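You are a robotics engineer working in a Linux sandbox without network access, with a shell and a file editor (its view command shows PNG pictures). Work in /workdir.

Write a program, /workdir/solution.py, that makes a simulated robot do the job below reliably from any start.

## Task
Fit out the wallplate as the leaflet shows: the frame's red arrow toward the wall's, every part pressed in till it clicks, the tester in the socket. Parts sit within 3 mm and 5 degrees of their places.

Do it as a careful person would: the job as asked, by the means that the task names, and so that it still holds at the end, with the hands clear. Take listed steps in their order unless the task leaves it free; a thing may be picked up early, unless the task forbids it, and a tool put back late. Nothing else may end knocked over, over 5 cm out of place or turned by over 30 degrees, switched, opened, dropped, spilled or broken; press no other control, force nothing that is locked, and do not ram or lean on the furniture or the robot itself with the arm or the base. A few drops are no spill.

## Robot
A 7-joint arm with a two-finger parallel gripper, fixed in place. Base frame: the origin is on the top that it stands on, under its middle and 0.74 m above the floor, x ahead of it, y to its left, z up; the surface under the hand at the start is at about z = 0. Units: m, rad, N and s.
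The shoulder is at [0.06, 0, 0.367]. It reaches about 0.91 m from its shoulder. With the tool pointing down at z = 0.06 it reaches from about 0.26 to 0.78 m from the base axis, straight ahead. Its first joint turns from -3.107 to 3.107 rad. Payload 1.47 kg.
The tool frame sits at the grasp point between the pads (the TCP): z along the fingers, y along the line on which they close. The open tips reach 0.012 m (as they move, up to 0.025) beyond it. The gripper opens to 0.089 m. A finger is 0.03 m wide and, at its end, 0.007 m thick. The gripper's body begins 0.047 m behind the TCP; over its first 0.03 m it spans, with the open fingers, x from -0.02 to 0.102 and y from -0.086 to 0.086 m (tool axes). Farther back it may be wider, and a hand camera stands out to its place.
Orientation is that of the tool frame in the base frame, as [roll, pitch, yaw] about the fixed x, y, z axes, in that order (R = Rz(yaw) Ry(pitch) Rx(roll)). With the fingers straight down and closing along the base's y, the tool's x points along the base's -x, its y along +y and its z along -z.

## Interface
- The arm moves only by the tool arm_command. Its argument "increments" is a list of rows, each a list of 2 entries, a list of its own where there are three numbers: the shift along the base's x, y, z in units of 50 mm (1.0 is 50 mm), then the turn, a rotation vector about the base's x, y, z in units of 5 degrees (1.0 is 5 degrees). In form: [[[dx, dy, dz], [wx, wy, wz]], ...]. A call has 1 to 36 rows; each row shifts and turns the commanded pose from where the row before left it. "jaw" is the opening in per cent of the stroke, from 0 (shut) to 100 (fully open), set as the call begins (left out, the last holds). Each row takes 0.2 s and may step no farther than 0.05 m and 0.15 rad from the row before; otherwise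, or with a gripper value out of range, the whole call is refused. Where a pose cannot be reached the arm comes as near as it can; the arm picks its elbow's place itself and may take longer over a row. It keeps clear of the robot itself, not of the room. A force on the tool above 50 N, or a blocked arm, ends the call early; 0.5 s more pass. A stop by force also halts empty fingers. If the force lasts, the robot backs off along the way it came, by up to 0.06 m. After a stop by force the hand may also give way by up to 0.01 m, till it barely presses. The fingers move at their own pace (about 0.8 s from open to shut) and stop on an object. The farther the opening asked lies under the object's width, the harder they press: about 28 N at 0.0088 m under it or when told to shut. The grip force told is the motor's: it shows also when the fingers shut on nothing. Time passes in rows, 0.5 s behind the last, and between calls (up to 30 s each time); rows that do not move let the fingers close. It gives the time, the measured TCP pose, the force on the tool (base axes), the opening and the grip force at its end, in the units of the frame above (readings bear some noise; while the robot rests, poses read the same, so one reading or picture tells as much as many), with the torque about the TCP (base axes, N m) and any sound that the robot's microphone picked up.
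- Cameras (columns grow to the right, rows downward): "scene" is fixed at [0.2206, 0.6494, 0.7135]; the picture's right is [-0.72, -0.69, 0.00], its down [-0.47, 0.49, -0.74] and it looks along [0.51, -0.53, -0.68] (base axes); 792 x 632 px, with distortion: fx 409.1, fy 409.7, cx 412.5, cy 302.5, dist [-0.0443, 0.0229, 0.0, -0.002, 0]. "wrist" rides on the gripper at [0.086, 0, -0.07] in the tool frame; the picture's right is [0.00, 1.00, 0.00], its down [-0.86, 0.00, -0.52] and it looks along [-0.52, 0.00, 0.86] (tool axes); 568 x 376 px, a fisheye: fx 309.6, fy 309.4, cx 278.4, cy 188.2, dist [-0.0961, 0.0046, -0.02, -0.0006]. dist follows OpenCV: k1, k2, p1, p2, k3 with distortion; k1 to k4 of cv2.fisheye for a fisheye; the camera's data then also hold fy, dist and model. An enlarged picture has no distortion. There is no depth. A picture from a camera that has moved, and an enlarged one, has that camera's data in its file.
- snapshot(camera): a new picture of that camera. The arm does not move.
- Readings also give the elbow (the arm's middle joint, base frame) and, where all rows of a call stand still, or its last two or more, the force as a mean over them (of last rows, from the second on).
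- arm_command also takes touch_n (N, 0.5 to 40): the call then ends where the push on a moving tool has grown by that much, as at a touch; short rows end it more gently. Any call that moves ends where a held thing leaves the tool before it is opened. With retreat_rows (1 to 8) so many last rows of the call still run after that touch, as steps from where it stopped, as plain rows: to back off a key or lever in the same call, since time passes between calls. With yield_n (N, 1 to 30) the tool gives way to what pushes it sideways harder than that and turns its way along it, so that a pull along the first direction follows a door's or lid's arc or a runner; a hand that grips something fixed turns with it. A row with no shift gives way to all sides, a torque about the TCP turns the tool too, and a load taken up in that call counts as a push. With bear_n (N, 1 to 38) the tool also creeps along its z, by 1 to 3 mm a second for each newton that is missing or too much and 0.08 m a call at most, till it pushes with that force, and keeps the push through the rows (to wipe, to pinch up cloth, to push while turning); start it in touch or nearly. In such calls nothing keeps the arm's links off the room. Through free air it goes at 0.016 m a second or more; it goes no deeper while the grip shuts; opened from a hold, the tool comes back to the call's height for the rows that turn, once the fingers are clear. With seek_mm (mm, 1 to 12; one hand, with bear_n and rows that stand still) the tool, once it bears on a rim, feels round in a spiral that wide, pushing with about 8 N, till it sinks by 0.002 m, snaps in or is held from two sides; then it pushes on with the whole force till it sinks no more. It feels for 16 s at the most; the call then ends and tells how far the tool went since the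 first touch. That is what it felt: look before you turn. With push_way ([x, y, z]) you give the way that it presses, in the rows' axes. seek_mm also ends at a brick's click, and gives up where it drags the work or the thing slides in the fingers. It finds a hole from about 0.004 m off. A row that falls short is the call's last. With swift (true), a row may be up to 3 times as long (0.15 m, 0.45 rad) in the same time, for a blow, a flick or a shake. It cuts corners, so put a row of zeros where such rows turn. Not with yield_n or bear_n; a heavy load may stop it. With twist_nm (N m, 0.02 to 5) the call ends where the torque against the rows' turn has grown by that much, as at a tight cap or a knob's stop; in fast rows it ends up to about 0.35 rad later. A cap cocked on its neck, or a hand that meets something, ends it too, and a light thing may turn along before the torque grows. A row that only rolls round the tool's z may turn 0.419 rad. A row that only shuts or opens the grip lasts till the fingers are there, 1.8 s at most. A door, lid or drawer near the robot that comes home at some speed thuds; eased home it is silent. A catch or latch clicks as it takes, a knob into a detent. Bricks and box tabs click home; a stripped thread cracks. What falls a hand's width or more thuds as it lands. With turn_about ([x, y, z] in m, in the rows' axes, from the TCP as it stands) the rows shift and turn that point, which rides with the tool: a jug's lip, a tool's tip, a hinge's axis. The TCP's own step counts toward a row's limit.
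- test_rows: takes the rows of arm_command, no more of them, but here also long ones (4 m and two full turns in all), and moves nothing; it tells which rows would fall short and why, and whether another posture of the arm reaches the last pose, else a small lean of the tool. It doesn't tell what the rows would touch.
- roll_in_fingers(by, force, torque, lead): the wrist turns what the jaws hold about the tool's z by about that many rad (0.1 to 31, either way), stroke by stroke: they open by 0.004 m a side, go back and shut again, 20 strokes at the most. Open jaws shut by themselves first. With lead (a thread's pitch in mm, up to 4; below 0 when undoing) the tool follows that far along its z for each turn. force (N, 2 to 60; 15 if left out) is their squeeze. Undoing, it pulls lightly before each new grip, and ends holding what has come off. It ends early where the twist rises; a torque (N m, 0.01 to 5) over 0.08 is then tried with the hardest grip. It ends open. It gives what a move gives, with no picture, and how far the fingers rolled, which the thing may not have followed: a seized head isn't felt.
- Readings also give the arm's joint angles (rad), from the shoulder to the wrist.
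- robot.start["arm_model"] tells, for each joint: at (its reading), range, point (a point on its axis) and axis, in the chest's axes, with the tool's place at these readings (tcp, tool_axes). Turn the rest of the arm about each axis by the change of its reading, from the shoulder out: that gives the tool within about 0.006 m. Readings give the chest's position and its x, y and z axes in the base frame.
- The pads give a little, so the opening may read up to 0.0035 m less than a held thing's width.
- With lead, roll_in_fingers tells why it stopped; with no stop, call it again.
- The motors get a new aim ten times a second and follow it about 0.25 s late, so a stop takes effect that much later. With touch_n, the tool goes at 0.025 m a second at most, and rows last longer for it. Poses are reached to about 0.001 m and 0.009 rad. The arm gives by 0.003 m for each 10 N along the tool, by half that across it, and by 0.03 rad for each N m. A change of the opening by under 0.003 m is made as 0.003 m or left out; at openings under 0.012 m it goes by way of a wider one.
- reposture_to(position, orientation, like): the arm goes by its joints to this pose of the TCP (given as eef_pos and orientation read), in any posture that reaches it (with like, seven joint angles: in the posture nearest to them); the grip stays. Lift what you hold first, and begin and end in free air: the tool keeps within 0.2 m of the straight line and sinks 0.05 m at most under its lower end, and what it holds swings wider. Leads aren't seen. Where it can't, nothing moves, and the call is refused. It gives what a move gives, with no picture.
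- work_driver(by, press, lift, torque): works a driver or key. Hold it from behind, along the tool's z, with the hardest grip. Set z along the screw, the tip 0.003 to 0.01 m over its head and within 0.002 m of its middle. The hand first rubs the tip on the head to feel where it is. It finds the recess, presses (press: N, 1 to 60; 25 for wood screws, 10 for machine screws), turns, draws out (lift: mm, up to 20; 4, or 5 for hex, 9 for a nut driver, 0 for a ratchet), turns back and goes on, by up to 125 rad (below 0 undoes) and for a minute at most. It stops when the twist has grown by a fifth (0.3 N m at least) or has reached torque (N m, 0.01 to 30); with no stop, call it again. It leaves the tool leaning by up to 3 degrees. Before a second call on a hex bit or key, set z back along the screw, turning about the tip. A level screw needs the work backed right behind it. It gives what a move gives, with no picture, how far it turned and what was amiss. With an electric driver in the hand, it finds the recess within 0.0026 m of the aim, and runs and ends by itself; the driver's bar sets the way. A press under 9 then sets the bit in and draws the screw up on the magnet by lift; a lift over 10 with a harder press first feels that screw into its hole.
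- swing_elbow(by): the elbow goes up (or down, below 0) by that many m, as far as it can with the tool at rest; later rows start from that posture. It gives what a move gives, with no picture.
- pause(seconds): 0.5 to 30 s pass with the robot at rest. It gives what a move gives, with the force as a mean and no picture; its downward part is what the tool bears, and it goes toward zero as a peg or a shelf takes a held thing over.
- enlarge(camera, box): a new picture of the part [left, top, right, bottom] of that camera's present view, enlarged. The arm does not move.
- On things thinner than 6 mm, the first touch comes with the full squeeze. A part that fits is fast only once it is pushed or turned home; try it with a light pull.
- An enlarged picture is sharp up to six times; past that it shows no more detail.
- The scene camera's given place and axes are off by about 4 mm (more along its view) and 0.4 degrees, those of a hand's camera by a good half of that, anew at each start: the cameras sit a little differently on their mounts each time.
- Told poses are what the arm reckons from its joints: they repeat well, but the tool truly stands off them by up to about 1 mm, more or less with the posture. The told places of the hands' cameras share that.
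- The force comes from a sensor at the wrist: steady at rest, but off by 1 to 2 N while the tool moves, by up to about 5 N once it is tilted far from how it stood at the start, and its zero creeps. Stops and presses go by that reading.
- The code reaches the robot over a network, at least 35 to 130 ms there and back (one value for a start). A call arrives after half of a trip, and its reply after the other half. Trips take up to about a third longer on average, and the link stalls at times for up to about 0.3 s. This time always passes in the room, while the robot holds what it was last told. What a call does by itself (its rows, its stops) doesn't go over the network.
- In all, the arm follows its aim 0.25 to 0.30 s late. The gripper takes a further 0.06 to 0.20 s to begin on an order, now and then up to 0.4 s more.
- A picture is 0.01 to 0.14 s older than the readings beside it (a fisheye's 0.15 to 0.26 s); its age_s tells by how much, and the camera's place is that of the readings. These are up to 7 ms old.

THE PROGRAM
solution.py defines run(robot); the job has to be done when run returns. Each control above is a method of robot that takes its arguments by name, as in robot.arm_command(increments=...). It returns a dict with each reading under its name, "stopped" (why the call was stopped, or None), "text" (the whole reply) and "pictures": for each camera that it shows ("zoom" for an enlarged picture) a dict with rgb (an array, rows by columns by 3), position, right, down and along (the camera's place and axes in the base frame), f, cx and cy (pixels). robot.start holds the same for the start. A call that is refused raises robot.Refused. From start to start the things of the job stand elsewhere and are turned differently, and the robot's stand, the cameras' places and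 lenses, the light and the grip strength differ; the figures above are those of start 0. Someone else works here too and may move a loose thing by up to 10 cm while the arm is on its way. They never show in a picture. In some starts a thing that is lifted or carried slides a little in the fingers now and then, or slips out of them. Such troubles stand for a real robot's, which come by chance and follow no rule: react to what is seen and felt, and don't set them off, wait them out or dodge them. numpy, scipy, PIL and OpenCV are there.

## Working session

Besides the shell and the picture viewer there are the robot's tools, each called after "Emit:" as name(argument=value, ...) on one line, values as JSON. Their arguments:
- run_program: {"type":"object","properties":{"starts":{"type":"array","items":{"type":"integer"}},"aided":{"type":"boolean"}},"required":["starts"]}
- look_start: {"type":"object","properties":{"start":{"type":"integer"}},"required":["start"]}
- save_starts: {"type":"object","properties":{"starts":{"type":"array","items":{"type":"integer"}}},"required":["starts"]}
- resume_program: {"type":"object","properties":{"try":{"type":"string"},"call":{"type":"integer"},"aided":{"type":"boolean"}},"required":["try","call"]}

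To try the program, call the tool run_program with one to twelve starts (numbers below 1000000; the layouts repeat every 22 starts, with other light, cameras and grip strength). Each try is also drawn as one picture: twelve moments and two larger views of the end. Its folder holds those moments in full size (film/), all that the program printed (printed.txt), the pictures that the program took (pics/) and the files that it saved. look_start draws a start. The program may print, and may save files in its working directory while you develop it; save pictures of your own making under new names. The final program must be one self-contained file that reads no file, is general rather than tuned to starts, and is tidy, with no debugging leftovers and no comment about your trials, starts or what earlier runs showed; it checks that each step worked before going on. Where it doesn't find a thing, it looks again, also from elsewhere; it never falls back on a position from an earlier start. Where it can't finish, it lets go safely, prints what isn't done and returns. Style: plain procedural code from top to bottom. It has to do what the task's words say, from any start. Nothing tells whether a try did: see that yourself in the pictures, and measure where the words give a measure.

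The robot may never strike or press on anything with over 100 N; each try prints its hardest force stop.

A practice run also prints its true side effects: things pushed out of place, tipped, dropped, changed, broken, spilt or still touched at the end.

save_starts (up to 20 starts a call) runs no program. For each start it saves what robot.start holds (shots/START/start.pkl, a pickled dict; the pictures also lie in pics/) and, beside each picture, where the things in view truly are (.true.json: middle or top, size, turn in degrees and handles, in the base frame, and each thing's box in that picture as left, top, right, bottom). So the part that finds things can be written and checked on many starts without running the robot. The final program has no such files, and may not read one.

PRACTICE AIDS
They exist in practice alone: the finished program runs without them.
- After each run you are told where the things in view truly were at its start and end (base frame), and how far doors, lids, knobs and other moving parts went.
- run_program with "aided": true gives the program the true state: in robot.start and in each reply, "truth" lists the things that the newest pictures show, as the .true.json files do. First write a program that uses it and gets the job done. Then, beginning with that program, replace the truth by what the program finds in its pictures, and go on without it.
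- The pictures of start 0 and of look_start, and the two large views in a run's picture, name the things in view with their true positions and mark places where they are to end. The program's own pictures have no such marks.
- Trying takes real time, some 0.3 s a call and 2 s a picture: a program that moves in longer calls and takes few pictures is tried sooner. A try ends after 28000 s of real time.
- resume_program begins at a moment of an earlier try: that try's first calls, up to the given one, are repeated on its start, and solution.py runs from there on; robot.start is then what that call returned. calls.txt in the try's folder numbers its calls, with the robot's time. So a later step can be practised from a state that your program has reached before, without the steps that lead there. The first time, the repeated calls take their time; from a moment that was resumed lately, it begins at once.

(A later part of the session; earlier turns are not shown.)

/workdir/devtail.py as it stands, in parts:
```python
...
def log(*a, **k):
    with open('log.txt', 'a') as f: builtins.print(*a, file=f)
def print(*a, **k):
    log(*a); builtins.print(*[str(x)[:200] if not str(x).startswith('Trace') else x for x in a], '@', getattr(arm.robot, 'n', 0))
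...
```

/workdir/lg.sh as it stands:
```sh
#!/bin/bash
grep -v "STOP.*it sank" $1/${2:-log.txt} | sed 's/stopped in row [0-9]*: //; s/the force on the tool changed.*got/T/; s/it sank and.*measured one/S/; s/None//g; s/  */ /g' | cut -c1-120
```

Emit:
run_program(starts=[0,1,2,3,4,5,6,7,8,9,10,11], aided=true)

```text
start 0: the program ran to its end; ended at 2273 s after 1331 calls; force stops 0; side effects: none; picture: runs/018_start0/film.png
truly, at the start (base frame, m): grey support frame middle [0.365, 0.366, 0.006], turned 55.0 degrees; white switch module middle [0.636, 0.323, 0.011], turned 151.0 degrees; white switch module middle [0.276, 0.04, 0.011], turned -78.0 degrees; blue dimmer module middle [0.567, 0.091, 0.012], turned -8.0 degrees; yellow bell push module middle [0.678, 0.219, 0.011], turned 82.0 degrees; black aerial module middle [0.539, 0.566, 0.012], turned -22.0 degrees; red socket module middle [0.328, 0.244, 0.011], turned 116.0 degrees; white cover plate middle [0.384, -0.144, 0.006], turned -81.0 degrees; white dimmer knob middle [0.376, 0.048, 0.008], turned 77.0 degrees; orange socket tester middle [0.277, 0.179, 0.011], turned -176.0 degrees; leaflet middle [0.709, -0.02, 0.133], turned -137.0 degrees; blue adaptor middle [0.255, -0.184, 0.021], turned -135.0 degrees; pressure gauge middle [0.202, -0.117, 0.023], turned -135.0 degrees; long brown pipe middle [0.202, -0.237, 0.043], turned -135.0 degrees; short brown pipe middle [0.149, -0.184, 0.026], turned -135.0 degrees
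truly, at the end (base frame, m): white switch module middle [0.53, 0.185, 0.048], turned 45.0 degrees; white switch module middle [0.477, 0.166, 0.048], turned 45.0 degrees; blue dimmer module middle [0.495, 0.149, 0.054], turned 45.0 degrees; yellow bell push module middle [0.512, 0.202, 0.049], turned -134.0 degrees; black aerial module middle [0.495, 0.219, 0.053], turned -134.0 degrees; red socket module middle [0.46, 0.183, 0.048], turned -133.0 degrees; white cover plate middle [0.495, 0.184, 0.058], turned -135.0 degrees; white dimmer knob middle [0.492, 0.163, 0.071], turned -129.0 degrees; orange socket tester middle [0.46, 0.183, 0.069], turned -133.0 degrees; leaflet middle [0.709, -0.02, 0.133], turned -137.0 degrees; pressure gauge middle [0.202, -0.117, 0.023], turned -135.0 degrees; blue adaptor middle [0.255, -0.184, 0.021], turned -135.0 degrees; white test cap middle [0.127, -0.064, 0.013], turned -135.0 degrees
Trouble with the frame part: the frame part has slid in the fingers. @ 80
Trouble with the yellow part: the yellow part slipped out of the fingers. @ 291
Trouble with the red part: the red part slipped out of the fingers. @ 500
Trouble with the blue part: the blue part slipped out of the fingers. @ 714
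Trouble with the knob part: the knob part slipped out of the fingers. @ 931
Trouble with the knob part: there is no way to take the knob part. @ 1074
Trouble with the knob part: there is no way to take the knob part. @ 1126
Trouble with the knob part: there is no way to take the knob part. @ 1177
Trouble with the knob part: there is no way to take the knob part. @ 1228
Trouble with the knob part: there is no way to take the knob part. @ 1279
Trouble with the knob part: there is no way to take the knob part. @ 1330
Stopped: the knob part did not click home. Not fitted: knob @ 1330
END call 1331 t 2273 cpu 510 @ 1331

start 1: the program ran to its end; ended at 1266 s after 708 calls; force stops 0; side effects: none; picture: runs/018_start1/film.png
truly, at the start (base frame, m): grey support frame middle [0.723, 0.287, 0.006], turned -140.0 degrees; white switch module middle [0.497, 0.341, 0.011], turned 164.0 degrees; white switch module middle [0.385, 0.199, 0.011], turned -57.0 degrees; blue dimmer module middle [0.281, 0.219, 0.012], turned 117.0 degrees; yellow bell push module middle [0.655, 0.388, 0.011], turned 62.0 degrees; black aerial module middle [0.423, 0.26, 0.012], turned -6.0 degrees; red socket module middle [0.52, 0.514, 0.011], turned 96.0 degrees; white cover plate middle [0.463, -0.02, 0.006], turned -7.0 degrees; white dimmer knob middle [0.288, -0.026, 0.008], turned 3.0 degrees; orange socket tester middle [0.664, 0.119, 0.011], turned 116.0 degrees
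truly, at the end (base frame, m): grey support frame middle [0.566, 0.184, 0.049], turned -136.0 degrees; white switch module middle [0.601, 0.184, 0.048], turned 45.0 degrees; white switch module middle [0.548, 0.167, 0.048], turned 45.0 degrees; blue dimmer module middle [0.565, 0.149, 0.054], turned 45.0 degrees; yellow bell push module middle [0.583, 0.202, 0.049], turned 44.0 degrees; black aerial module middle [0.566, 0.219, 0.053], turned -135.0 degrees; red socket module middle [0.531, 0.184, 0.048], turned -135.0 degrees; white cover plate middle [0.566, 0.184, 0.06], turned 45.0 degrees; white dimmer knob middle [0.565, 0.149, 0.073], turned 115.0 degrees; orange socket tester middle [0.53, 0.184, 0.076], turned -135.0 degrees; leaflet middle [0.73, -0.064, 0.133], turned -138.0 degrees; pressure gauge middle [0.272, -0.117, 0.023], turned -135.0 degrees; blue adaptor middle [0.325, -0.184, 0.021], turned -135.0 degrees
Trouble with the yellow part: the yellow part slipped out of the fingers. @ 170
The wallplate is fitted out. @ 707
END call 708 t 1266 cpu 175 @ 708

start 2: the program ran to its end; ended at 2062 s after 1074 calls; force stops 0; side effects: none; picture: runs/018_start2/film.png
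truly, at the start (base frame, m): grey support frame middle [0.62, 0.236, 0.006], turned -12.0 degrees; white switch module middle [0.288, 0.211, 0.011], turned 81.0 degrees; white switch module middle [0.248, 0.255, 0.011], turned 49.0 degrees; blue dimmer module middle [0.368, -0.045, 0.012], turned 27.0 degrees; yellow bell push module middle [0.518, 0.387, 0.011], turned 101.0 degrees; black aerial module middle [0.529, 0.035, 0.012], turned -105.0 degrees; red socket module middle [0.333, 0.348, 0.011], turned -138.0 degrees; white cover plate middle [0.303, -0.149, 0.006], turned 48.0 degrees; white dimmer knob middle [0.206, 0.109, 0.008], turned 27.0 degrees; orange socket tester middle [0.258, -0.016, 0.011], turned -173.0 degrees; leaflet middle [0.644, -0.079, 0.133], turned -132.0 degrees
truly, at the end (base frame, m): grey support frame middle [0.424, 0.113, 0.049], turned -135.0 degrees; white switch module middle [0.407, 0.096, 0.048], turned -135.0 degrees; white switch module middle [0.459, 0.114, 0.048], turned -135.0 degrees; blue dimmer module middle [0.424, 0.078, 0.054], turned -134.0 degrees; yellow bell push module middle [0.442, 0.131, 0.049], turned 45.0 degrees; black aerial module middle [0.425, 0.148, 0.053], turned 45.0 degrees; red socket module middle [0.389, 0.113, 0.048], turned -135.0 degrees; white cover plate middle [0.424, 0.113, 0.058], turned 45.0 degrees; white dimmer knob middle [0.424, 0.078, 0.073], turned -64.0 degrees; orange socket tester middle [0.389, 0.113, 0.069], turned -135.0 degrees; leaflet middle [0.644, -0.079, 0.133], turned -132.0 degrees; pressure gauge middle [0.131, -0.187, 0.023], turned -135.0 degrees; blue adaptor middle [0.184, -0.254, 0.021], turned -135.0 degrees
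Trouble with the cover part: the cover part would not go into its seat. @ 523
Trouble with the cover part: the cover part would not go into its seat. @ 612
Trouble with the cover part: the cover part would not go into its seat. @ 699
Trouble with the cover part: the cover part would not go into its seat. @ 787
Trouble with the cover part: the cover part would not go into its seat. @ 874
The wallplate is fitted out. @ 1073
END call 1074 t 2062 cpu 256 @ 1074

start 3: the program ran to its end; ended at 918 s after 547 calls; force stops 0; side effects: none; picture: runs/018_start3/film.png
truly, at the start (base frame, m): grey support frame middle [0.651, -0.277, 0.006], turned 15.0 degrees; white switch module middle [0.589, -0.401, 0.011], turned 61.0 degrees; white switch module middle [0.406, -0.41, 0.011], turned -102.0 degrees; blue dimmer module middle [0.336, -0.185, 0.012], turned 109.0 degrees; yellow bell push module middle [0.659, -0.149, 0.011], turned -28.0 degrees; black aerial module middle [0.565, -0.114, 0.012], turned -156.0 degrees; red socket module middle [0.77, -0.388, 0.011], turned -108.0 degrees; white cover plate middle [0.21, -0.369, 0.006], turned -82.0 degrees; white dimmer knob middle [0.2, -0.125, 0.008], turned -107.0 degrees; orange socket tester middle [0.478, -0.289, 0.015], turned -108.0 degrees; blue adaptor middle [0.05, -0.36, 0.021], turned -180.0 degrees; long brown pipe middle [-0.025, -0.36, 0.043], turned -180.0 degrees; pressure gauge middle [0.06, -0.275, 0.023], turned -180.0 degrees; leaflet middle [0.48, -0.564, 0.133], turned -180.0 degrees; short brown pipe middle [-0.025, -0.285, 0.026], turned -180.0 degrees; white test cap middle [0.045, -0.185, 0.013], turned -180.0 degrees
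truly, at the end (base frame, m): grey support frame middle [0.651, -0.277, 0.006], turned 15.0 degrees; white switch module middle [0.589, -0.401, 0.011], turned 61.0 degrees; white switch module middle [0.406, -0.41, 0.011], turned -102.0 degrees; blue dimmer module middle [0.336, -0.185, 0.012], turned 109.0 degrees; yellow bell push module middle [0.659, -0.149, 0.011], turned -28.0 degrees; black aerial module middle [0.565, -0.114, 0.012], turned -156.0 degrees; red socket module middle [0.77, -0.388, 0.011], turned -108.0 degrees; white cover plate middle [0.21, -0.369, 0.006], turned -82.0 degrees; white dimmer knob middle [0.2, -0.125, 0.008], turned -107.0 degrees; orange socket tester middle [0.478, -0.289, 0.015], turned -108.0 degrees; leaflet middle [0.48, -0.564, 0.133], turned -180.0 degrees
Trouble with the frame part: there is no way to take the tester part. @ 71
Trouble with the frame part: there is no way to take the tester part. @ 139
Trouble with the frame part: there is no way to take the tester part. @ 209
Trouble with the frame part: there is no way to take the tester part. @ 276
Trouble with the frame part: there is no way to take the tester part. @ 343
Trouble with the frame part: there is no way to take the tester part. @ 410
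Trouble with the frame part: there is no way to take the tester part. @ 477
Trouble with the frame part: there is no way to take the tester part. @ 546
Stopped: the frame part did not click home. Not fitted: frame, black, yellow, white, red, white, blue, cover, tester, knob @ 546
END call 547 t 918 cpu 300 @ 547

start 4: the program ran to its end; ended at 1179 s after 650 calls; force stops 0; side effects: none; picture: runs/018_start4/film.png
truly, at the start (base frame, m): grey support frame middle [0.69, 0.291, 0.006], turned -127.0 degrees; white switch module middle [0.645, 0.087, 0.011], turned 177.0 degrees; white switch module middle [0.389, -0.072, 0.011], turned 85.0 degrees; blue dimmer module middle [0.456, -0.032, 0.012], turned -84.0 degrees; yellow bell push module middle [0.818, 0.312, 0.011], turned 54.0 degrees; black aerial module middle [0.584, 0.444, 0.012], turned 114.0 degrees; red socket module middle [0.493, 0.362, 0.011], turned -27.0 degrees; white cover plate middle [0.387, 0.314, 0.006], turned -37.0 degrees; white dimmer knob middle [0.416, 0.025, 0.008], turned 22.0 degrees; orange socket tester middle [0.32, 0.137, 0.011], turned 22.0 degrees; blue adaptor middle [0.29, -0.219, 0.021], turned -135.0 degrees; pressure gauge middle [0.237, -0.152, 0.023], turned -135.0 degrees; long brown pipe middle [0.237, -0.272, 0.043], turned -135.0 degrees; leaflet middle [0.751, -0.048, 0.133], turned -135.0 degrees; short brown pipe middle [0.184, -0.219, 0.026], turned -135.0 degrees; white test cap middle [0.163, -0.099, 0.013], turned -135.0 degrees
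truly, at the end (base frame, m): white switch module middle [0.565, 0.149, 0.048], turned 45.0 degrees; white switch module middle [0.513, 0.131, 0.048], turned 45.0 degrees; blue dimmer module middle [0.53, 0.114, 0.054], turned 45.0 degrees; yellow bell push module middle [0.548, 0.167, 0.049], turned 45.0 degrees; black aerial module middle [0.53, 0.184, 0.053], turned 45.0 degrees; red socket module middle [0.495, 0.148, 0.048], turned -135.0 degrees; white cover plate middle [0.53, 0.149, 0.058], turned -135.0 degrees; white dimmer knob middle [0.53, 0.114, 0.073], turned 110.0 degrees; orange socket tester middle [0.495, 0.148, 0.069], turned -135.0 degrees; leaflet middle [0.751, -0.048, 0.133], turned -135.0 degrees; pressure gauge middle [0.237, -0.152, 0.023], turned -135.0 degrees
The wallplate is fitted out. @ 649
END call 650 t 1179 cpu 138 @ 650

start 5: the program ran to its end; ended at 1109 s after 646 calls; force stops 0; side effects: none; picture: runs/018_start5/film.png
truly, at the start (base frame, m): grey support frame middle [0.694, 0.255, 0.006], turned -54.0 degrees; white switch module middle [0.6, 0.37, 0.011], turned 167.0 degrees; white switch module middle [0.419, 0.237, 0.011], turned -13.0 degrees; blue dimmer module middle [0.192, 0.18, 0.012], turned -5.0 degrees; yellow bell push module middle [0.519, 0.255, 0.011], turned 141.0 degrees; black aerial module middle [0.483, 0.432, 0.012], turned -166.0 degrees; red socket module middle [0.557, 0.496, 0.011], turned -83.0 degrees; white cover plate middle [0.387, -0.107, 0.006], turned -41.0 degrees; white dimmer knob middle [0.607, 0.015, 0.008], turned 97.0 degrees; orange socket tester middle [0.314, -0.018, 0.011], turned -16.0 degrees
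truly, at the end (base frame, m): white switch module middle [0.477, 0.096, 0.048], turned 44.0 degrees; white switch module middle [0.53, 0.114, 0.048], turned -135.0 degrees; blue dimmer module middle [0.494, 0.078, 0.054], turned 45.0 degrees; yellow bell push module middle [0.513, 0.131, 0.049], turned 45.0 degrees; black aerial module middle [0.495, 0.148, 0.053], turned -135.0 degrees; red socket module middle [0.46, 0.113, 0.048], turned -135.0 degrees; white cover plate middle [0.495, 0.113, 0.058], turned 45.0 degrees; white dimmer knob middle [0.494, 0.078, 0.073], turned 11.0 degrees; orange socket tester middle [0.46, 0.113, 0.069], turned -135.0 degrees; leaflet middle [0.668, -0.14, 0.133], turned -135.0 degrees; pressure gauge middle [0.202, -0.187, 0.023], turned -135.0 degrees
The wallplate is fitted out. @ 645
END call 646 t 1109 cpu 139 @ 646

start 6: the program ran to its end; ended at 1013 s after 633 calls; force stops 0; side effects: none; picture: runs/018_start6/film.png
truly, at the start (base frame, m): grey support frame middle [0.684, 0.371, 0.006], turned 144.0 degrees; white switch module middle [0.648, 0.056, 0.011], turned -6.0 degrees; white switch module middle [0.231, -0.011, 0.011], turned 122.0 degrees; blue dimmer module middle [0.383, 0.232, 0.012], turned -75.0 degrees; yellow bell push module middle [0.824, 0.273, 0.011], turned -71.0 degrees; black aerial module middle [0.477, 0.361, 0.012], turned -85.0 degrees; red socket module middle [0.583, 0.312, 0.011], turned 178.0 degrees; white cover plate middle [0.453, -0.037, 0.006], turned -117.0 degrees; white dimmer knob middle [0.323, -0.08, 0.008], turned -53.0 degrees; orange socket tester middle [0.316, 0.065, 0.011], turned 176.0 degrees; leaflet middle [0.734, -0.061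, 0.133], turned -136.0 degrees; pressure gauge middle [0.237, -0.152, 0.023], turned -135.0 degrees; blue adaptor middle [0.29, -0.219, 0.021], turned -135.0 degrees; long brown pipe middle [0.237, -0.272, 0.043], turned -135.0 degrees; white test cap middle [0.163, -0.099, 0.013], turned -135.0 degrees; short brown pipe middle [0.184, -0.219, 0.026], turned -135.0 degrees
truly, at the end (base frame, m): grey support frame middle [0.53, 0.149, 0.049], turned -135.0 degrees; white switch module middle [0.648, 0.056, 0.011], turned -6.0 degrees; white switch module middle [0.231, -0.011, 0.011], turned 122.0 degrees; blue dimmer module middle [0.383, 0.232, 0.012], turned -75.0 degrees; yellow bell push module middle [0.824, 0.273, 0.011], turned -71.0 degrees; black aerial module middle [0.53, 0.184, 0.053], turned -135.0 degrees; red socket module middle [0.583, 0.312, 0.011], turned 178.0 degrees; white cover plate middle [0.453, -0.037, 0.006], turned -117.0 degrees; white dimmer knob middle [0.323, -0.08, 0.008], turned -53.0 degrees; orange socket tester middle [0.316, 0.065, 0.011], turned 176.0 degrees; pressure gauge middle [0.237, -0.152, 0.023], turned -135.0 degrees; white test cap middle [0.163, -0.099, 0.013], turned -135.0 degrees; blue adaptor middle [0.29, -0.219, 0.021], turned -135.0 degrees; short brown pipe middle [0.184, -0.219, 0.026], turned -135.0 degrees; orange strainer washer middle [0.134, -0.17, 0.008], turned -135.0 degrees; long brown pipe middle [0.237, -0.272, 0.043], turned -135.0 degrees
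Trouble with the yellow part: the yellow part was not found. @ 156
Trouble with the yellow part: the yellow part was not found. @ 225
Trouble with the yellow part: the yellow part was not found. @ 295
Trouble with the yellow part: the yellow part was not found. @ 362
Trouble with the yellow part: the yellow part was not found. @ 430
Trouble with the yellow part: the yellow part was not found. @ 496
Trouble with the yellow part: the yellow part was not found. @ 565
Trouble with the yellow part: the yellow part was not found. @ 632
Stopped: the yellow part did not click home. Not fitted: yellow, white, red, white, blue, cover, tester, knob @ 632
END call 633 t 1013 cpu 275 @ 633

start 7: the program ran to its end; ended at 1959 s after 1182 calls; force stops 0; side effects: none; picture: runs/018_start7/film.png
truly, at the start (base frame, m): grey support frame middle [0.684, 0.297, 0.006], turned -141.0 degrees; white switch module middle [0.534, 0.557, 0.011], turned -163.0 degrees; white switch module middle [0.287, 0.128, 0.011], turned -98.0 degrees; blue dimmer module middle [0.357, 0.233, 0.012], turned -128.0 degrees; yellow bell push module middle [0.663, 0.43, 0.011], turned 133.0 degrees; black aerial module middle [0.547, 0.442, 0.012], turned -129.0 degrees; red socket module middle [0.651, 0.135, 0.011], turned 0.0 degrees; white cover plate middle [0.409, -0.026, 0.006], turned -110.0 degrees; white dimmer knob middle [0.358, -0.158, 0.008], turned 180.0 degrees; orange socket tester middle [0.421, 0.302, 0.011], turned 127.0 degrees; leaflet middle [0.703, -0.024, 0.133], turned -135.0 degrees
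truly, at the end (base frame, m): grey support frame middle [0.495, 0.184, 0.05], turned -135.0 degrees; white switch module middle [0.48, 0.163, 0.064], turned 45.0 degrees; white switch module middle [0.53, 0.184, 0.05], turned 45.0 degrees; blue dimmer module middle [0.357, 0.233, 0.012], turned -128.0 degrees; yellow bell push module middle [0.513, 0.201, 0.05], turned 45.0 degrees; black aerial module middle [0.496, 0.219, 0.054], turned -135.0 degrees; red socket module middle [0.46, 0.184, 0.05], turned -135.0 degrees; white cover plate middle [0.409, -0.026, 0.006], turned -110.0 degrees; white dimmer knob middle [0.358, -0.158, 0.008], turned 180.0 degrees; orange socket tester middle [0.421, 0.302, 0.011], turned 127.0 degrees; pressure gauge middle [0.202, -0.117, 0.023], turned -135.0 degrees; blue adaptor middle [0.255, -0.184, 0.021], turned -135.0 degrees; white test cap middle [0.127, -0.064, 0.013], turned -135.0 degrees; short brown pipe middle [0.149, -0.184, 0.026], turned -135.0 degrees; long brown pipe middle [0.202, -0.237, 0.043], turned -135.0 degrees; leaflet middle [0.703, -0.024, 0.133], turned -135.0 degrees
Trouble with the yellow part: the fingers did not close on the yellow part as they should. @ 144
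Trouble with the white part: the white part slipped out of the fingers. @ 326
Trouble with the white part: the white part slipped out of the fingers. @ 592
Trouble with the white part: the white part slipped out of the fingers. @ 709
Trouble with the white part: the white part was not found. @ 785
Trouble with the white part: the white part was not found. @ 870
Trouble with the white part: the white part was not found. @ 951
Trouble with the white part: the white part was not found. @ 1013
Trouble with the white part: the white part is no longer where it was. @ 1095
Trouble with the white part: the white part was not found. @ 1181
Stopped: the white part did not click home. Not fitted: white, blue, cover, tester, knob @ 1181
END call 1182 t 1959 cpu 429 @ 1182

start 8: the program ran to its end; ended at 1754 s after 1035 calls; force stops 0; side effects: none; picture: runs/018_start8/film.png
truly, at the start (base frame, m): grey support frame middle [0.774, 0.251, 0.006], turned -49.0 degrees; white switch module middle [0.742, 0.373, 0.011], turned 167.0 degrees; white switch module middle [0.508, 0.037, 0.011], turned -29.0 degrees; blue dimmer module middle [0.45, 0.317, 0.012], turned -53.0 degrees; yellow bell push module middle [0.644, 0.289, 0.011], turned -52.0 degrees; black aerial module middle [0.641, 0.386, 0.012], turned -60.0 degrees; red socket module middle [0.406, 0.376, 0.011], turned 108.0 degrees; white cover plate middle [0.402, -0.079, 0.006], turned 146.0 degrees; white dimmer knob middle [0.387, 0.094, 0.008], turned -75.0 degrees; orange socket tester middle [0.38, 0.213, 0.011], turned -59.0 degrees; pressure gauge middle [0.272, -0.117, 0.023], turned -135.0 degrees; leaflet middle [0.791, -0.002, 0.133], turned -136.0 degrees; white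 test cap middle [0.198, -0.064, 0.013], turned -135.0 degrees; blue adaptor middle [0.325, -0.184, 0.021], turned -135.0 degrees
truly, at the end (base frame, m): grey support frame middle [0.566, 0.184, 0.049], turned -135.0 degrees; white switch module middle [0.548, 0.166, 0.048], turned 45.0 degrees; white switch module middle [0.601, 0.184, 0.048], turned -135.0 degrees; blue dimmer module middle [0.565, 0.149, 0.054], turned -135.0 degrees; yellow bell push module middle [0.583, 0.202, 0.049], turned -135.0 degrees; black aerial module middle [0.566, 0.219, 0.053], turned 45.0 degrees; red socket module middle [0.531, 0.184, 0.048], turned -134.0 degrees; white cover plate middle [0.566, 0.184, 0.06], turned -135.0 degrees; white dimmer knob middle [0.565, 0.149, 0.073], turned -68.0 degrees; orange socket tester middle [0.531, 0.182, 0.076], turned -134.0 degrees; leaflet middle [0.791, -0.002, 0.133], turned -136.0 degrees; pressure gauge middle [0.272, -0.117, 0.023], turned -135.0 degrees; blue adaptor middle [0.325, -0.184, 0.021], turned -135.0 degrees
Trouble with the cover part: the cover part slipped out of the fingers. @ 512
Trouble with the cover part: the cover part slipped out of the fingers. @ 577
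Trouble with the cover part: the cover part slipped out of the fingers. @ 643
Trouble with the cover part: the cover part slipped out of the fingers. @ 704
Trouble with the cover part: the cover part slipped out of the fingers. @ 765
Trouble with the cover part: there is no way to take the cover part. @ 823
Trouble with the cover part: there is no way to take the cover part. @ 880
The wallplate is fitted out. @ 1034
END call 1035 t 1754 cpu 290 @ 1035

start 9: the program ran to its end; ended at 1126 s after 665 calls; force stops 0; side effects: none; picture: runs/018_start9/film.png
truly, at the start (base frame, m): grey support frame middle [0.359, 0.228, 0.006], turned -18.0 degrees; white switch module middle [0.547, 0.426, 0.011], turned 83.0 degrees; white switch module middle [0.571, 0.031, 0.011], turned 147.0 degrees; blue dimmer module middle [0.274, 0.106, 0.012], turned 89.0 degrees; yellow bell push module middle [0.621, 0.244, 0.011], turned 129.0 degrees; black aerial module middle [0.698, 0.207, 0.012], turned -168.0 degrees; red socket module middle [0.668, 0.082, 0.011], turned 11.0 degrees; white cover plate middle [0.374, -0.156, 0.006], turned -48.0 degrees; white dimmer knob middle [0.565, -0.048, 0.008], turned 51.0 degrees; orange socket tester middle [0.399, -0.009, 0.011], turned -122.0 degrees; leaflet middle [0.703, -0.094, 0.133], turned -135.0 degrees
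truly, at the end (base frame, m): white switch module middle [0.477, 0.096, 0.048], turned 44.0 degrees; white switch module middle [0.53, 0.114, 0.048], turned -135.0 degrees; blue dimmer module middle [0.494, 0.078, 0.054], turned -135.0 degrees; yellow bell push module middle [0.513, 0.131, 0.049], turned 44.0 degrees; black aerial module middle [0.496, 0.148, 0.053], turned 45.0 degrees; red socket module middle [0.46, 0.113, 0.048], turned -135.0 degrees; white cover plate middle [0.495, 0.113, 0.058], turned 44.0 degrees; white dimmer knob middle [0.494, 0.078, 0.073], turned 173.0 degrees; orange socket tester middle [0.46, 0.114, 0.069], turned -135.0 degrees; leaflet middle [0.703, -0.094, 0.133], turned -135.0 degrees; pressure gauge middle [0.202, -0.187, 0.023], turned -135.0 degrees; blue adaptor middle [0.255, -0.254, 0.021], turned -135.0 degrees
The wallplate is fitted out. @ 664
END call 665 t 1126 cpu 143 @ 665

start 10: the program ran to its end; ended at 1108 s after 643 calls; force stops 0; side effects: none; picture: runs/018_start10/film.png
truly, at the start (base frame, m): grey support frame middle [0.591, -0.333, 0.006], turned -158.0 degrees; white switch module middle [0.643, -0.067, 0.011], turned -161.0 degrees; white switch module middle [0.197, -0.146, 0.011], turned -140.0 degrees; blue dimmer module middle [0.347, -0.391, 0.012], turned 99.0 degrees; yellow bell push module middle [0.707, -0.399, 0.011], turned 20.0 degrees; black aerial module middle [0.467, -0.16, 0.012], turned 22.0 degrees; red socket module middle [0.314, -0.116, 0.011], turned 54.0 degrees; white cover plate middle [0.114, -0.379, 0.006], turned 86.0 degrees; white dimmer knob middle [0.235, -0.279, 0.008], turned 83.0 degrees; orange socket tester middle [0.413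, -0.062, 0.011], turned -4.0 degrees; leaflet middle [0.409, -0.546, 0.133], turned 178.0 degrees
truly, at the end (base frame, m): grey support frame middle [0.38, -0.27, 0.049], turned 180.0 degrees; white switch module middle [0.355, -0.27, 0.048], turned -180.0 degrees; white switch module middle [0.405, -0.295, 0.048], turned 0.0 degrees; blue dimmer module middle [0.355, -0.294, 0.054], turned -1.0 degrees; yellow bell push module middle [0.405, -0.27, 0.049], turned 0.0 degrees; black aerial module middle [0.405, -0.246, 0.053], turned 0.0 degrees; red socket module middle [0.355, -0.246, 0.048], turned 180.0 degrees; white cover plate middle [0.38, -0.27, 0.058], turned 0.0 degrees; white dimmer knob middle [0.355, -0.294, 0.073], turned 128.0 degrees; orange socket tester middle [0.355, -0.246, 0.069], turned 180.0 degrees; leaflet middle [0.409, -0.546, 0.133], turned 178.0 degrees; pressure gauge middle [-0.04, -0.275, 0.023], turned 180.0 degrees; blue adaptor middle [-0.05, -0.36, 0.021], turned 180.0 degrees
The wallplate is fitted out. @ 642
END call 643 t 1107 cpu 139 @ 643

start 11: the program ran to its end; ended at 862 s after 502 calls; force stops 0; side effects: none; picture: runs/018_start11/film.png
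truly, at the start (base frame, m): grey support frame middle [0.553, 0.316, 0.006], turned 39.0 degrees; white switch module middle [0.717, 0.284, 0.011], turned 156.0 degrees; white switch module middle [0.267, 0.155, 0.011], turned -30.0 degrees; blue dimmer module middle [0.335, 0.05, 0.012], turned -93.0 degrees; yellow bell push module middle [0.686, 0.186, 0.011], turned -29.0 degrees; black aerial module middle [0.592, 0.048, 0.012], turned 33.0 degrees; red socket module middle [0.754, 0.217, 0.011], turned -178.0 degrees; white cover plate middle [0.41, -0.137, 0.006], turned -34.0 degrees; white dimmer knob middle [0.372, -0.02, 0.008], turned 42.0 degrees; orange socket tester middle [0.47, 0.103, 0.015], turned -144.0 degrees; leaflet middle [0.707, -0.104, 0.133], turned -135.0 degrees; blue adaptor middle [0.255, -0.254, 0.021], turned -135.0 degrees; pressure gauge middle [0.202, -0.187, 0.023], turned -135.0 degrees; long brown pipe middle [0.202, -0.308, 0.043], turned -135.0 degrees
truly, at the end (base frame, m): grey support frame middle [0.553, 0.316, 0.006], turned 39.0 degrees; white switch module middle [0.717, 0.284, 0.011], turned 156.0 degrees; white switch module middle [0.267, 0.155, 0.011], turned -30.0 degrees; blue dimmer module middle [0.335, 0.05, 0.012], turned -93.0 degrees; yellow bell push module middle [0.686, 0.186, 0.011], turned -29.0 degrees; black aerial module middle [0.592, 0.048, 0.012], turned 33.0 degrees; red socket module middle [0.754, 0.217, 0.011], turned -178.0 degrees; white cover plate middle [0.41, -0.137, 0.006], turned -34.0 degrees; white dimmer knob middle [0.372, -0.02, 0.008], turned 42.0 degrees; orange socket tester middle [0.47, 0.103, 0.015], turned -144.0 degrees; leaflet middle [0.707, -0.104, 0.133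], turned -135.0 degrees; pressure gauge middle [0.202, -0.187, 0.023], turned -135.0 degrees
Trouble with the frame part: there is no way to take the tester part. @ 82
Trouble with the frame part: there is no way to take the tester part. @ 135
Trouble with the frame part: there is no way to take the tester part. @ 190
Trouble with the frame part: there is no way to take the tester part. @ 245
Trouble with the frame part: there is no way to take the tester part. @ 320
Trouble with the frame part: there is no way to take the tester part. @ 393
Trouble with the frame part: there is no way to take the tester part. @ 446
Trouble with the frame part: there is no way to take the tester part. @ 501
Stopped: the frame part did not click home. Not fitted: frame, black, yellow, white, red, white, blue, cover, tester, knob @ 501
END call 502 t 862 cpu 291 @ 502
```

```bash
cd /workdir
./lg.sh runs/018_start1 | sed -n '/STEP 7/,$p'; echo; ./lg.sh runs/018_start8 | sed -n '/STEP 7/,$p' | grep -v "identify\|survey\|REFUSED"; echo; ./lg.sh runs/018_start2 | sed -n '/STEP 7/,/STEP 8/p' | grep -v "identify\|survey\|REFUSED" | (head -24; echo ...; tail -8)
```

```text
STEP 7 cover call 565 t 975 cpu 148
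 identify cover cover 0.92 [462.9 -19.6 11. ] [ -0. 0. 173.]
 move True 0.8 lean 0 0 gap 22.2 [565. 185. 64.]
 identify cover cover 0.9 [463.4 -19.6 11. ] [ -0. 0. 173.]
 picked 6.0 of 6.2 [-0.3 -0.3 0.2] bias [-0.5 0. 0.2] [ 0.2 -0.1 0.2] 0.83
 hold 0.61 [ 0.6 -0.4 -0.8] [-0.2 1.6 -0.1]
 touch [0. 0.1 8.6]
 seek [ 0.4 -0.5 4.9]
 press 1.1
 push 20 [-2. 2.1 21.9] 1
 STOP 595 arm_command the held thing left the tool; the commanded pose is now the measured one
STEP 8 tester call 596 t 1045 cpu 152
 identify tester tester 0.74 [652.6 114.4 11.1] [55. 88. 88.]
 margin 5
 margin 8
 margin 27
 move False 3.5 lean 0 0 gap 85.3 [484. 376. 11.]
 identify tester tester 0.87 [653. 114.3 11.2] [54. 88. 88.]
 picked 70.5 of 69.3 [0.9 0.2 0.9] bias [-0. 0. 0.1] [-0.1 0.4 0.2] 0.89
 set [0.1 0.2 0.2]
 identify tester tester 0.81 [485.2 376.6 11.1] [ 30. -110. -110.]
 margin 28
 move True 4.0 lean 55 35 gap 54 [530. 184. 56.]
 identify tester tester 0.77 [484.5 376.6 11.1] [ 30. -110. -110.]
 picked 38.0 of 38 [ 0.4 -0.2 0.3] bias [-1.2 0. 2. ] [-0. 0.8 -0.2] 0.86
 hold 0.85 [-0.8 -0.2 0.6] [ 0. 0.9 -0.1]
 touch [-0.3 -0.6 15.5]
 seek [-1.4 -0.3 7.1]
 HEARD 656 arm_command pop
 seek [0.3 0.6 7. ]
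 HEARD 657 arm_command pop
 seek [0.6 1.6 7.9]
 push 20 [25.4 -3.9 49.3] 1
 eased [0.9 1.2 6.7]
STEP 9 knob call 661 t 1189 cpu 166
 identify knob knob 0.91 [287.7 -25.5 0.1] [-0. -0. -2.]
 move False 5.4 lean 9 9 gap 30.1 [468. -45. 0.]
 identify knob knob 0.93 [287.6 -25.9 0.1] [ 0. -0. 5.]
 picked 20.0 of 20.1 [-0.8 0.1 0.6] bias [-0.9 -0.3 0.5] [-0. -1.7 -0. ] 0.75
 set [0.5 0.1 0.2]
 identify knob knob 0.89 [472.9 -44.8 0.1] [ 0. -0. -5.]
 move True 0.6 lean 0 0 gap 36 [565. 150. 64.]
 identify knob knob 0.9 [473. -45. 0.1] [ 0. -0. -7.]
 picked 20.0 of 20 [ 0.3 -0.3 -0.5] bias [-1.5 -0. 1.9] [-0. -0.3 0. ] 0.91
 hold 0.96 [-0.4 0.1 1. ] [-0. -0.2 -0. ]
 touch [-0.7 0. 7.4]
 seek [ 0.4 -0.7 1.2]
 push 20 [25.1 23.9 41.2] 1
 eased [ 0.3 -1.2 -0.2]
The wallplate is fitted out.
END call 708 t 1266 cpu 175

STEP 7 cover call 499 t 870 cpu 114
 move True 1.6 lean 0 0 gap 22.2 [566. 184. 64.]
 picked 6.1 of 6.2 [-0.8 -0.5 -0.7] bias [-0. -0. 0.3] [ 0.1 -0.1 0.4] 0.76
 STOP 512 arm_command the held thing left the tool; the commanded pose is now the measured one
Trouble with the cover part: the cover part slipped out of the fingers.
 move True 1.2 lean 0 0 gap 22.2 [566. 184. 64.]
 picked 6.1 of 6.2 [ 0.2 -0.6 -0.3] bias [-0.1 0.1 0.1] [-0. -0.1 0.3] 0.77
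 HEARD 577 reposture_to thud
Trouble with the cover part: the cover part slipped out of the fingers.
 STOP 578 arm_command the held thing left the tool; the commanded pose is now the measured one
 move True 1.5 lean 0 0 gap 22.2 [566. 184. 64.]
 picked 6.1 of 6.2 [ 0.7 0.1 -0.8] bias [-0.3 0.3 0.1] [-0.1 -0. 0.4] 0.79
 STOP 643 reposture_to the held thing left the tool; the commanded pose is now the measured one
Trouble with the cover part: the cover part slipped out of the fingers.
 move True 3.6 lean 0 0 gap 13.2 [566. 184. 64.]
 picked 6.1 of 6.2 [ 0.5 -0.1 -0.8] bias [-0.2 0.3 0.8] [ 0.1 -0.2 0.3] 0.75
 STOP 704 arm_command the held thing left the tool; the commanded pose is now the measured one
Trouble with the cover part: the cover part slipped out of the fingers.
 move True 3.4 lean 0 0 gap 13.2 [566. 184. 64.]
 picked 6.1 of 6.2 [-0.8 0.3 0. ] bias [-0.4 -0. 0.6] [-0. -0.1 -0.1] 0.73
Trouble with the cover part: the cover part slipped out of the fingers.
 STOP 766 arm_command the held thing left the tool; the commanded pose is now the measured one
 press 5.7
Trouble with the cover part: there is no way to take the cover part.
 press 9.5
Trouble with the cover part: there is no way to take the cover part.
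 press 1.9
 push 20 [-1.3 1.8 24.3] 1
 STOP 938 arm_command the held thing left the tool; the commanded pose is now the measured one
STEP 8 tester call 939 t 1561 cpu 275
 margin 1
 margin 47
 move False 0.8 lean 15 15 gap 54 [382. 279. 11.]
 picked 38.0 of 38 [-0.3 0.9 0.1] bias [-0.6 0.5 1.1] [ 0.2 -0.1 0.3] 0.81
 hold 0.85 [-0. -0.1 0.4] [-0.1 0.2 -0.5]
 set [ 0.2 0.1 -0.4]
 margin 7
 margin 80
 move True 3.4 lean 45 45 gap 54 [531. 183. 55.]
 picked 38.0 of 38 [ 0.5 -0.5 0.4] bias [-0.8 0.9 1.7] [-0.1 0. 0.5] 0.87
 hold 0.83 [-0.2 -0.1 0.5] [ 0.1 2.5 -0.2]
 touch [-0.6 0.1 14.4]
 seek [-0.6 -0.5 7.9]
 HEARD 993 arm_command pop, pop
 seek [-1.4 0.8 9.1]
 seek [-1.4 -1.1 8.8]
 push 20 [22.9 -3.5 48.5] 1
 eased [-1.6 -0.7 7.8]
STEP 9 knob call 998 t 1690 cpu 286
 move True 0.6 lean 15 15 gap 36 [565. 149. 65.]
 picked 19.9 of 20 [-0.4 -0.4 0. ] bias [-0.8 0.1 1.8] [0. 1.3 0. ] 0.91
 hold 0.91 [-2.3 0.7 -0.5] [ 0. -2.3 0. ]
 touch [-0.3 -0.4 7.4]
 seek [ 1.5 -1. 0.9]
 push 20 [23.5 25.5 40.4] 0
 push 30 [23.3 25.6 40. ] 0
 eased [ 1.4 -0.9 0.5]
 press 2.1
 push 20 [24.5 25.1 51.8] 1
The wallplate is fitted out.
END call 1035 t 1754 cpu 290

STEP 7 cover call 487 t 834 cpu 122
 move True 1.9 lean 0 0 gap 22.2 [425. 114. 64.]
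 picked 5.9 of 6.2 [ 0.1 0.1 -0.6] bias [-0.3 -0.2 0.4] [-0.1 -0.1 0.1] 0.8
 hold 0.75 [ 1.1 -0.1 0.2] [-0. 0.4 0.1]
 touch [ 0.5 -0.1 5.5]
 seek [ 0.2 -0.8 5.7]
 seek [ 0.4 -2.4 5.7]
 seek [ 0.9 -1.1 5.8]
 hold 0.75 [ 0.1 0.2 -0.2] [-0.4 0.2 0.2]
 touch [-0.7 -0.2 5.7]
 seek [ 0.9 -0.3 5.7]
 seek [ 0.2 -0.7 5.9]
 seek [2.5 0.9 6.9]
Trouble with the cover part: the cover part would not go into its seat.
 hold 0.73 [-0.1 -0. 0.2] [ 0.4 -0.1 -0.3]
 set [-0.3 -0.1 0.4]
 move True 0.7 lean 0 0 gap 22.2 [425. 114. 64.]
 picked 5.9 of 6.2 [-0.8 0.1 -0.2] bias [ 0.1 0.2 -0.1] [-0.1 -0.1 0.1] 0.81
 hold 0.76 [ 0.2 -0.3 -0.4] [-0.1 0.3 0.2]
 touch [ 0.1 -0.5 6.4]
 seek [-1.3 1.3 5.6]
 seek [-0.2 2.2 5.9]
 seek [-0.5 1.3 5.8]
 hold 0.74 [ 0. -0.2 0.5] [ 0.2 -0.3 -0.2]
...
```

```bash
cd /workdir && for s in 0 2 4 5 9 10; do echo "== $s"; ./lg.sh runs/018_start$s | sed -n '/STEP 7/,/STEP 9/p' | grep -v "identify\|survey\|REFUSED\|margin\|STEP\|picked\|move False\|set \|Trouble" | tail -13 | tr '\n' '|' | sed 's/STOP [0-9]* arm_command the held thing left[^|]*/LEFT/'; echo; done
```

```text
== 0
 press 2.0| push 20 [-0.9 1.9 26.4] 1| move True 3.8 lean 55 35 gap 54 [460. 184. 56.]| hold 0.89 [-1.2 0.2 1. ] [ 0.1 0.9 -0. ]| touch [-0.2 0.4 15.1]| seek [-0.4 -0.1 6.9]| seek [1.1 0.1 7. ]| seek [0.4 0.1 7.1]| push 20 [25. -5.2 49.8] 0| push 30 [24.5 -5. 48.4] 0| eased [0.1 0.2 6.7]| press 7.9| push 20 [ 23.5 -24.7 73.6] 1|
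== 2
 press 3.5| push 20 [-0.8 1.8 26. ] 1| LEFT| hold 0.97 [-0.3 -0.1 0.5] [ 0. -0.4 -0. ]| move True 3.6 lean 45 45 gap 54 [390. 113. 55.]| hold 0.79 [-0.5 0.2 0.4] [-0. 1.8 0.2]| touch [ 0.6 0. 15.3]| seek [0.2 0.5 7.1]| seek [-0.3 -0.1 7.5]| seek [-0. -0.6 7.6]| push 20 [24.4 -3.4 48.5] 0| push 30 [24.2 -3.4 42. ] 1| eased [-0.1 -0.8 0.9]|
== 4
 push 20 [-1.2 2.3 24. ] 1| LEFT| move True 4.0 lean 45 45 gap 54 [495. 148. 56.]| hold 0.83 [-0.7 0. 0.6] [0. 2.5 0.1]| touch [-0.1 -0.1 15.2]| seek [-0.8 0.1 7.2]| seek [ 1.1 -0.3 7.2]| seek [1.1 0.3 7. ]| push 20 [25.6 -2.8 47. ] 0| push 30 [25.7 -2.6 46.3] 0| eased [0.9 0.2 6.5]| press 8.8| push 20 [ 22.8 -23.8 73.8] 1|
== 5
 LEFT| hold 0.75 [-0.3 -0.3 0.4] [-0.1 0.1 -0.1]| move True 3.4 lean 45 45 gap 54 [460. 113. 55.]| hold 0.84 [-0.6 -0.1 0.6] [ 0.1 0.8 -0.2]| touch [-0.2 -0.5 14.4]| seek [-0.9 -0.9 7. ]| seek [0.7 0.9 7. ]| seek [2. 0.8 6.7]| push 20 [26.9 -2.8 46.9] 0| push 30 [26.5 -2.6 46.4] 0| eased [1.9 0.9 6.3]| press 8.0| push 20 [ 23.4 -23.2 73.9] 1|
== 9
 touch [ 0.1 -0.1 4.5]| press 1.9| push 20 [-1.1 1.2 25.5] 1| LEFT| hold 0.8 [-0.6 -0. 3.1] [ 0.1 -1.5 -0.2]| move True 3.8 lean 55 35 gap 54 [460. 112. 56.]| hold 0.86 [-1.5 0.3 0.1] [-0.2 0.9 0.4]| touch [-0.6 -1.2 14.6]| seek [-1.5 -1.4 6.9]| seek [-0.6 -1.7 7.2]| seek [-2.3 -1.6 6.9]| push 20 [22.4 -6.6 42.4] 1| eased [-2. -1.4 0.5]|
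== 10
 push 20 [-0.8 1.8 24.4] 1| LEFT| hold 0.85 [ 0. -0.4 0. ] [-0.1 0.7 0.1]| move True 3.3 lean 45 45 gap 54 [ 355. -246. 56.]| hold 0.86 [ 0.1 -0.4 0.6] [-0. 1.8 -0. ]| touch [-0.5 0.5 13.9]| seek [-0.8 1. 5.8]| seek [-2.3 1.5 5.3]| push 20 [23.1 -2.3 46.3] 0| push 30 [23. -2.2 46.1] 0| eased [-2.2 1.7 5. ]| press 7.3| push 20 [ 24.2 -23.6 74. ] 1|
```

```bash
cd /workdir && for s in 0 1 7 8; do echo "== $s"; ./lg.sh runs/018_start$s | python3 -c "
import sys,re
out=[]
for l in sys.stdin:
    w=l.split()
    if not w: continue
    if w[0]=='STEP': out.append('\n'+w[2]+':')
    elif w[0]=='picked': out.append('P'+w[1])
    elif w[0]=='hold':
        v=[float(x) for x in re.findall(r'-?\d+\.\d*',l)]
        out.append('h' if max(map(abs,v[1:]))<2.6 and v[0]>0.6 else 'H'+str(v))
    elif 'slipped' in l: out.append('SLIP')
    elif 'left the tool' in l: out.append('left@%s/%s'%(w[1],w[2][:3]))
    elif w[0]=='HEARD': out.append(w[3])
print(' '.join(out))
"; done; sed -n 505,514p runs/018_start8/calls.txt | cut -c1-200
```

```text
== 0

frame: P27.2 H[0.27, -0.7, 0.7, 0.2, -0.1, -0.9, -0.6] H[0.27, -0.8, -0.5, 0.3, -0.1, -1.0, 1.4] P27.2 h 
black: P46.8 h P42.0 h 
yellow: P46.8 H[0.92, -0.7, 0.0, 0.1, 0.1, 4.3, -0.3] P46.8 h P42.0 left@291/arm SLIP P23.6 h P23.6 h P42.0 h 
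white: P46.8 h P46.8 h P42.0 H[0.97, 0.1, 0.3, 3.0, -0.1, 2.5, 0.2] 
red: P46.8 left@500/arm SLIP P50.8 P46.8 h P42.0 h 
white: P30.4 h P46.8 H[0.8, 1.4, -0.1, -0.8, 0.0, 5.0, -0.1] P42.0 h 
blue: P46.0 left@714/arm SLIP P46.8 h P46.8 h P42.0 h 
cover: P6.0 h 
tester: P38.0 h 
knob: P19.6 left@931/arm SLIP P20.0 H[0.65, 0.2, 0.0, 0.6, 0.0, -4.3, -0.0]
== 1

frame: P27.6 h 
black: P46.8 h P46.8 h P42.0 h 
yellow: P46.8 left@170/rep thud SLIP P23.7 h P23.7 h P23.7 h P42.0 h 
white: P46.8 h P46.8 H[0.97, -3.6, -0.3, 3.4, -0.2, -0.8, 0.4] P42.0 h 
red: P46.8 h P46.8 h P42.0 h 
white: P46.8 H[0.87, -1.6, 0.3, 2.0, -0.1, -4.4, 0.1] P42.0 h 
blue: P46.8 H[0.93, -4.0, 0.4, 4.0, -0.1, -0.1, 0.0] P42.0 h 
cover: P6.0 h left@595/arm 
tester: P70.5 P38.0 h pop pop 
knob: P20.0 P20.0 h
== 7

frame: P27.2 h 
black: P46.8 h P42.0 h 
yellow: P46.8 h P46.8 h P42.0 h 
white: P46.8 h P46.8 h P42.0 left@326/rep SLIP P46.8 H[0.99, -2.5, -0.4, 2.7, -0.1, 4.0, -0.5] P46.8 h P42.0 h pop 
red: P50.0 P46.8 H[0.96, -0.2, -0.0, 1.3, 0.2, -6.6, 0.1] P42.0 h 
white: P46.8 H[0.97, 0.3, -0.1, 1.1, 0.0, -4.2, -0.1] P46.8 h P42.0 left@592/arm SLIP P23.6 h P23.6 h P42.0 SLIP left@710/arm
== 8

frame: P20.8 H[0.59, -1.2, 0.4, 3.8, 1.8, 2.3, 0.1] P27.3 H[0.61, 0.4, -0.3, 3.1, -0.3, -3.7, -0.2] 
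black: P46.8 h P42.0 h 
yellow: P46.8 h P46.8 h P42.0 h 
white: P46.8 h P46.8 h P42.0 h 
red: P46.8 h P42.0 h 
white: P46.8 h P46.8 h P42.0 h 
blue: P46.8 h P42.0 H[0.96, 0.6, 0.1, 2.7, 0.1, 0.4, -0.2] 
cover: P6.1 left@512/arm SLIP P6.1 thud SLIP left@578/arm P6.1 left@643/rep SLIP P6.1 left@704/arm SLIP P6.1 SLIP left@766/arm left@938/arm 
tester: P38.0 h P38.0 h pop, 
knob: P19.9 h
505 883.9 s enlarge
506 887.7 s arm_command
507 889.9 s arm_command
508 891.0 s pause
509 891.0 s enlarge
510 892.6 s arm_command
511 893.9 s arm_command
512 896.2 s arm_command
513 897.9 s reposture_to
514 899.4 s reposture_to
```

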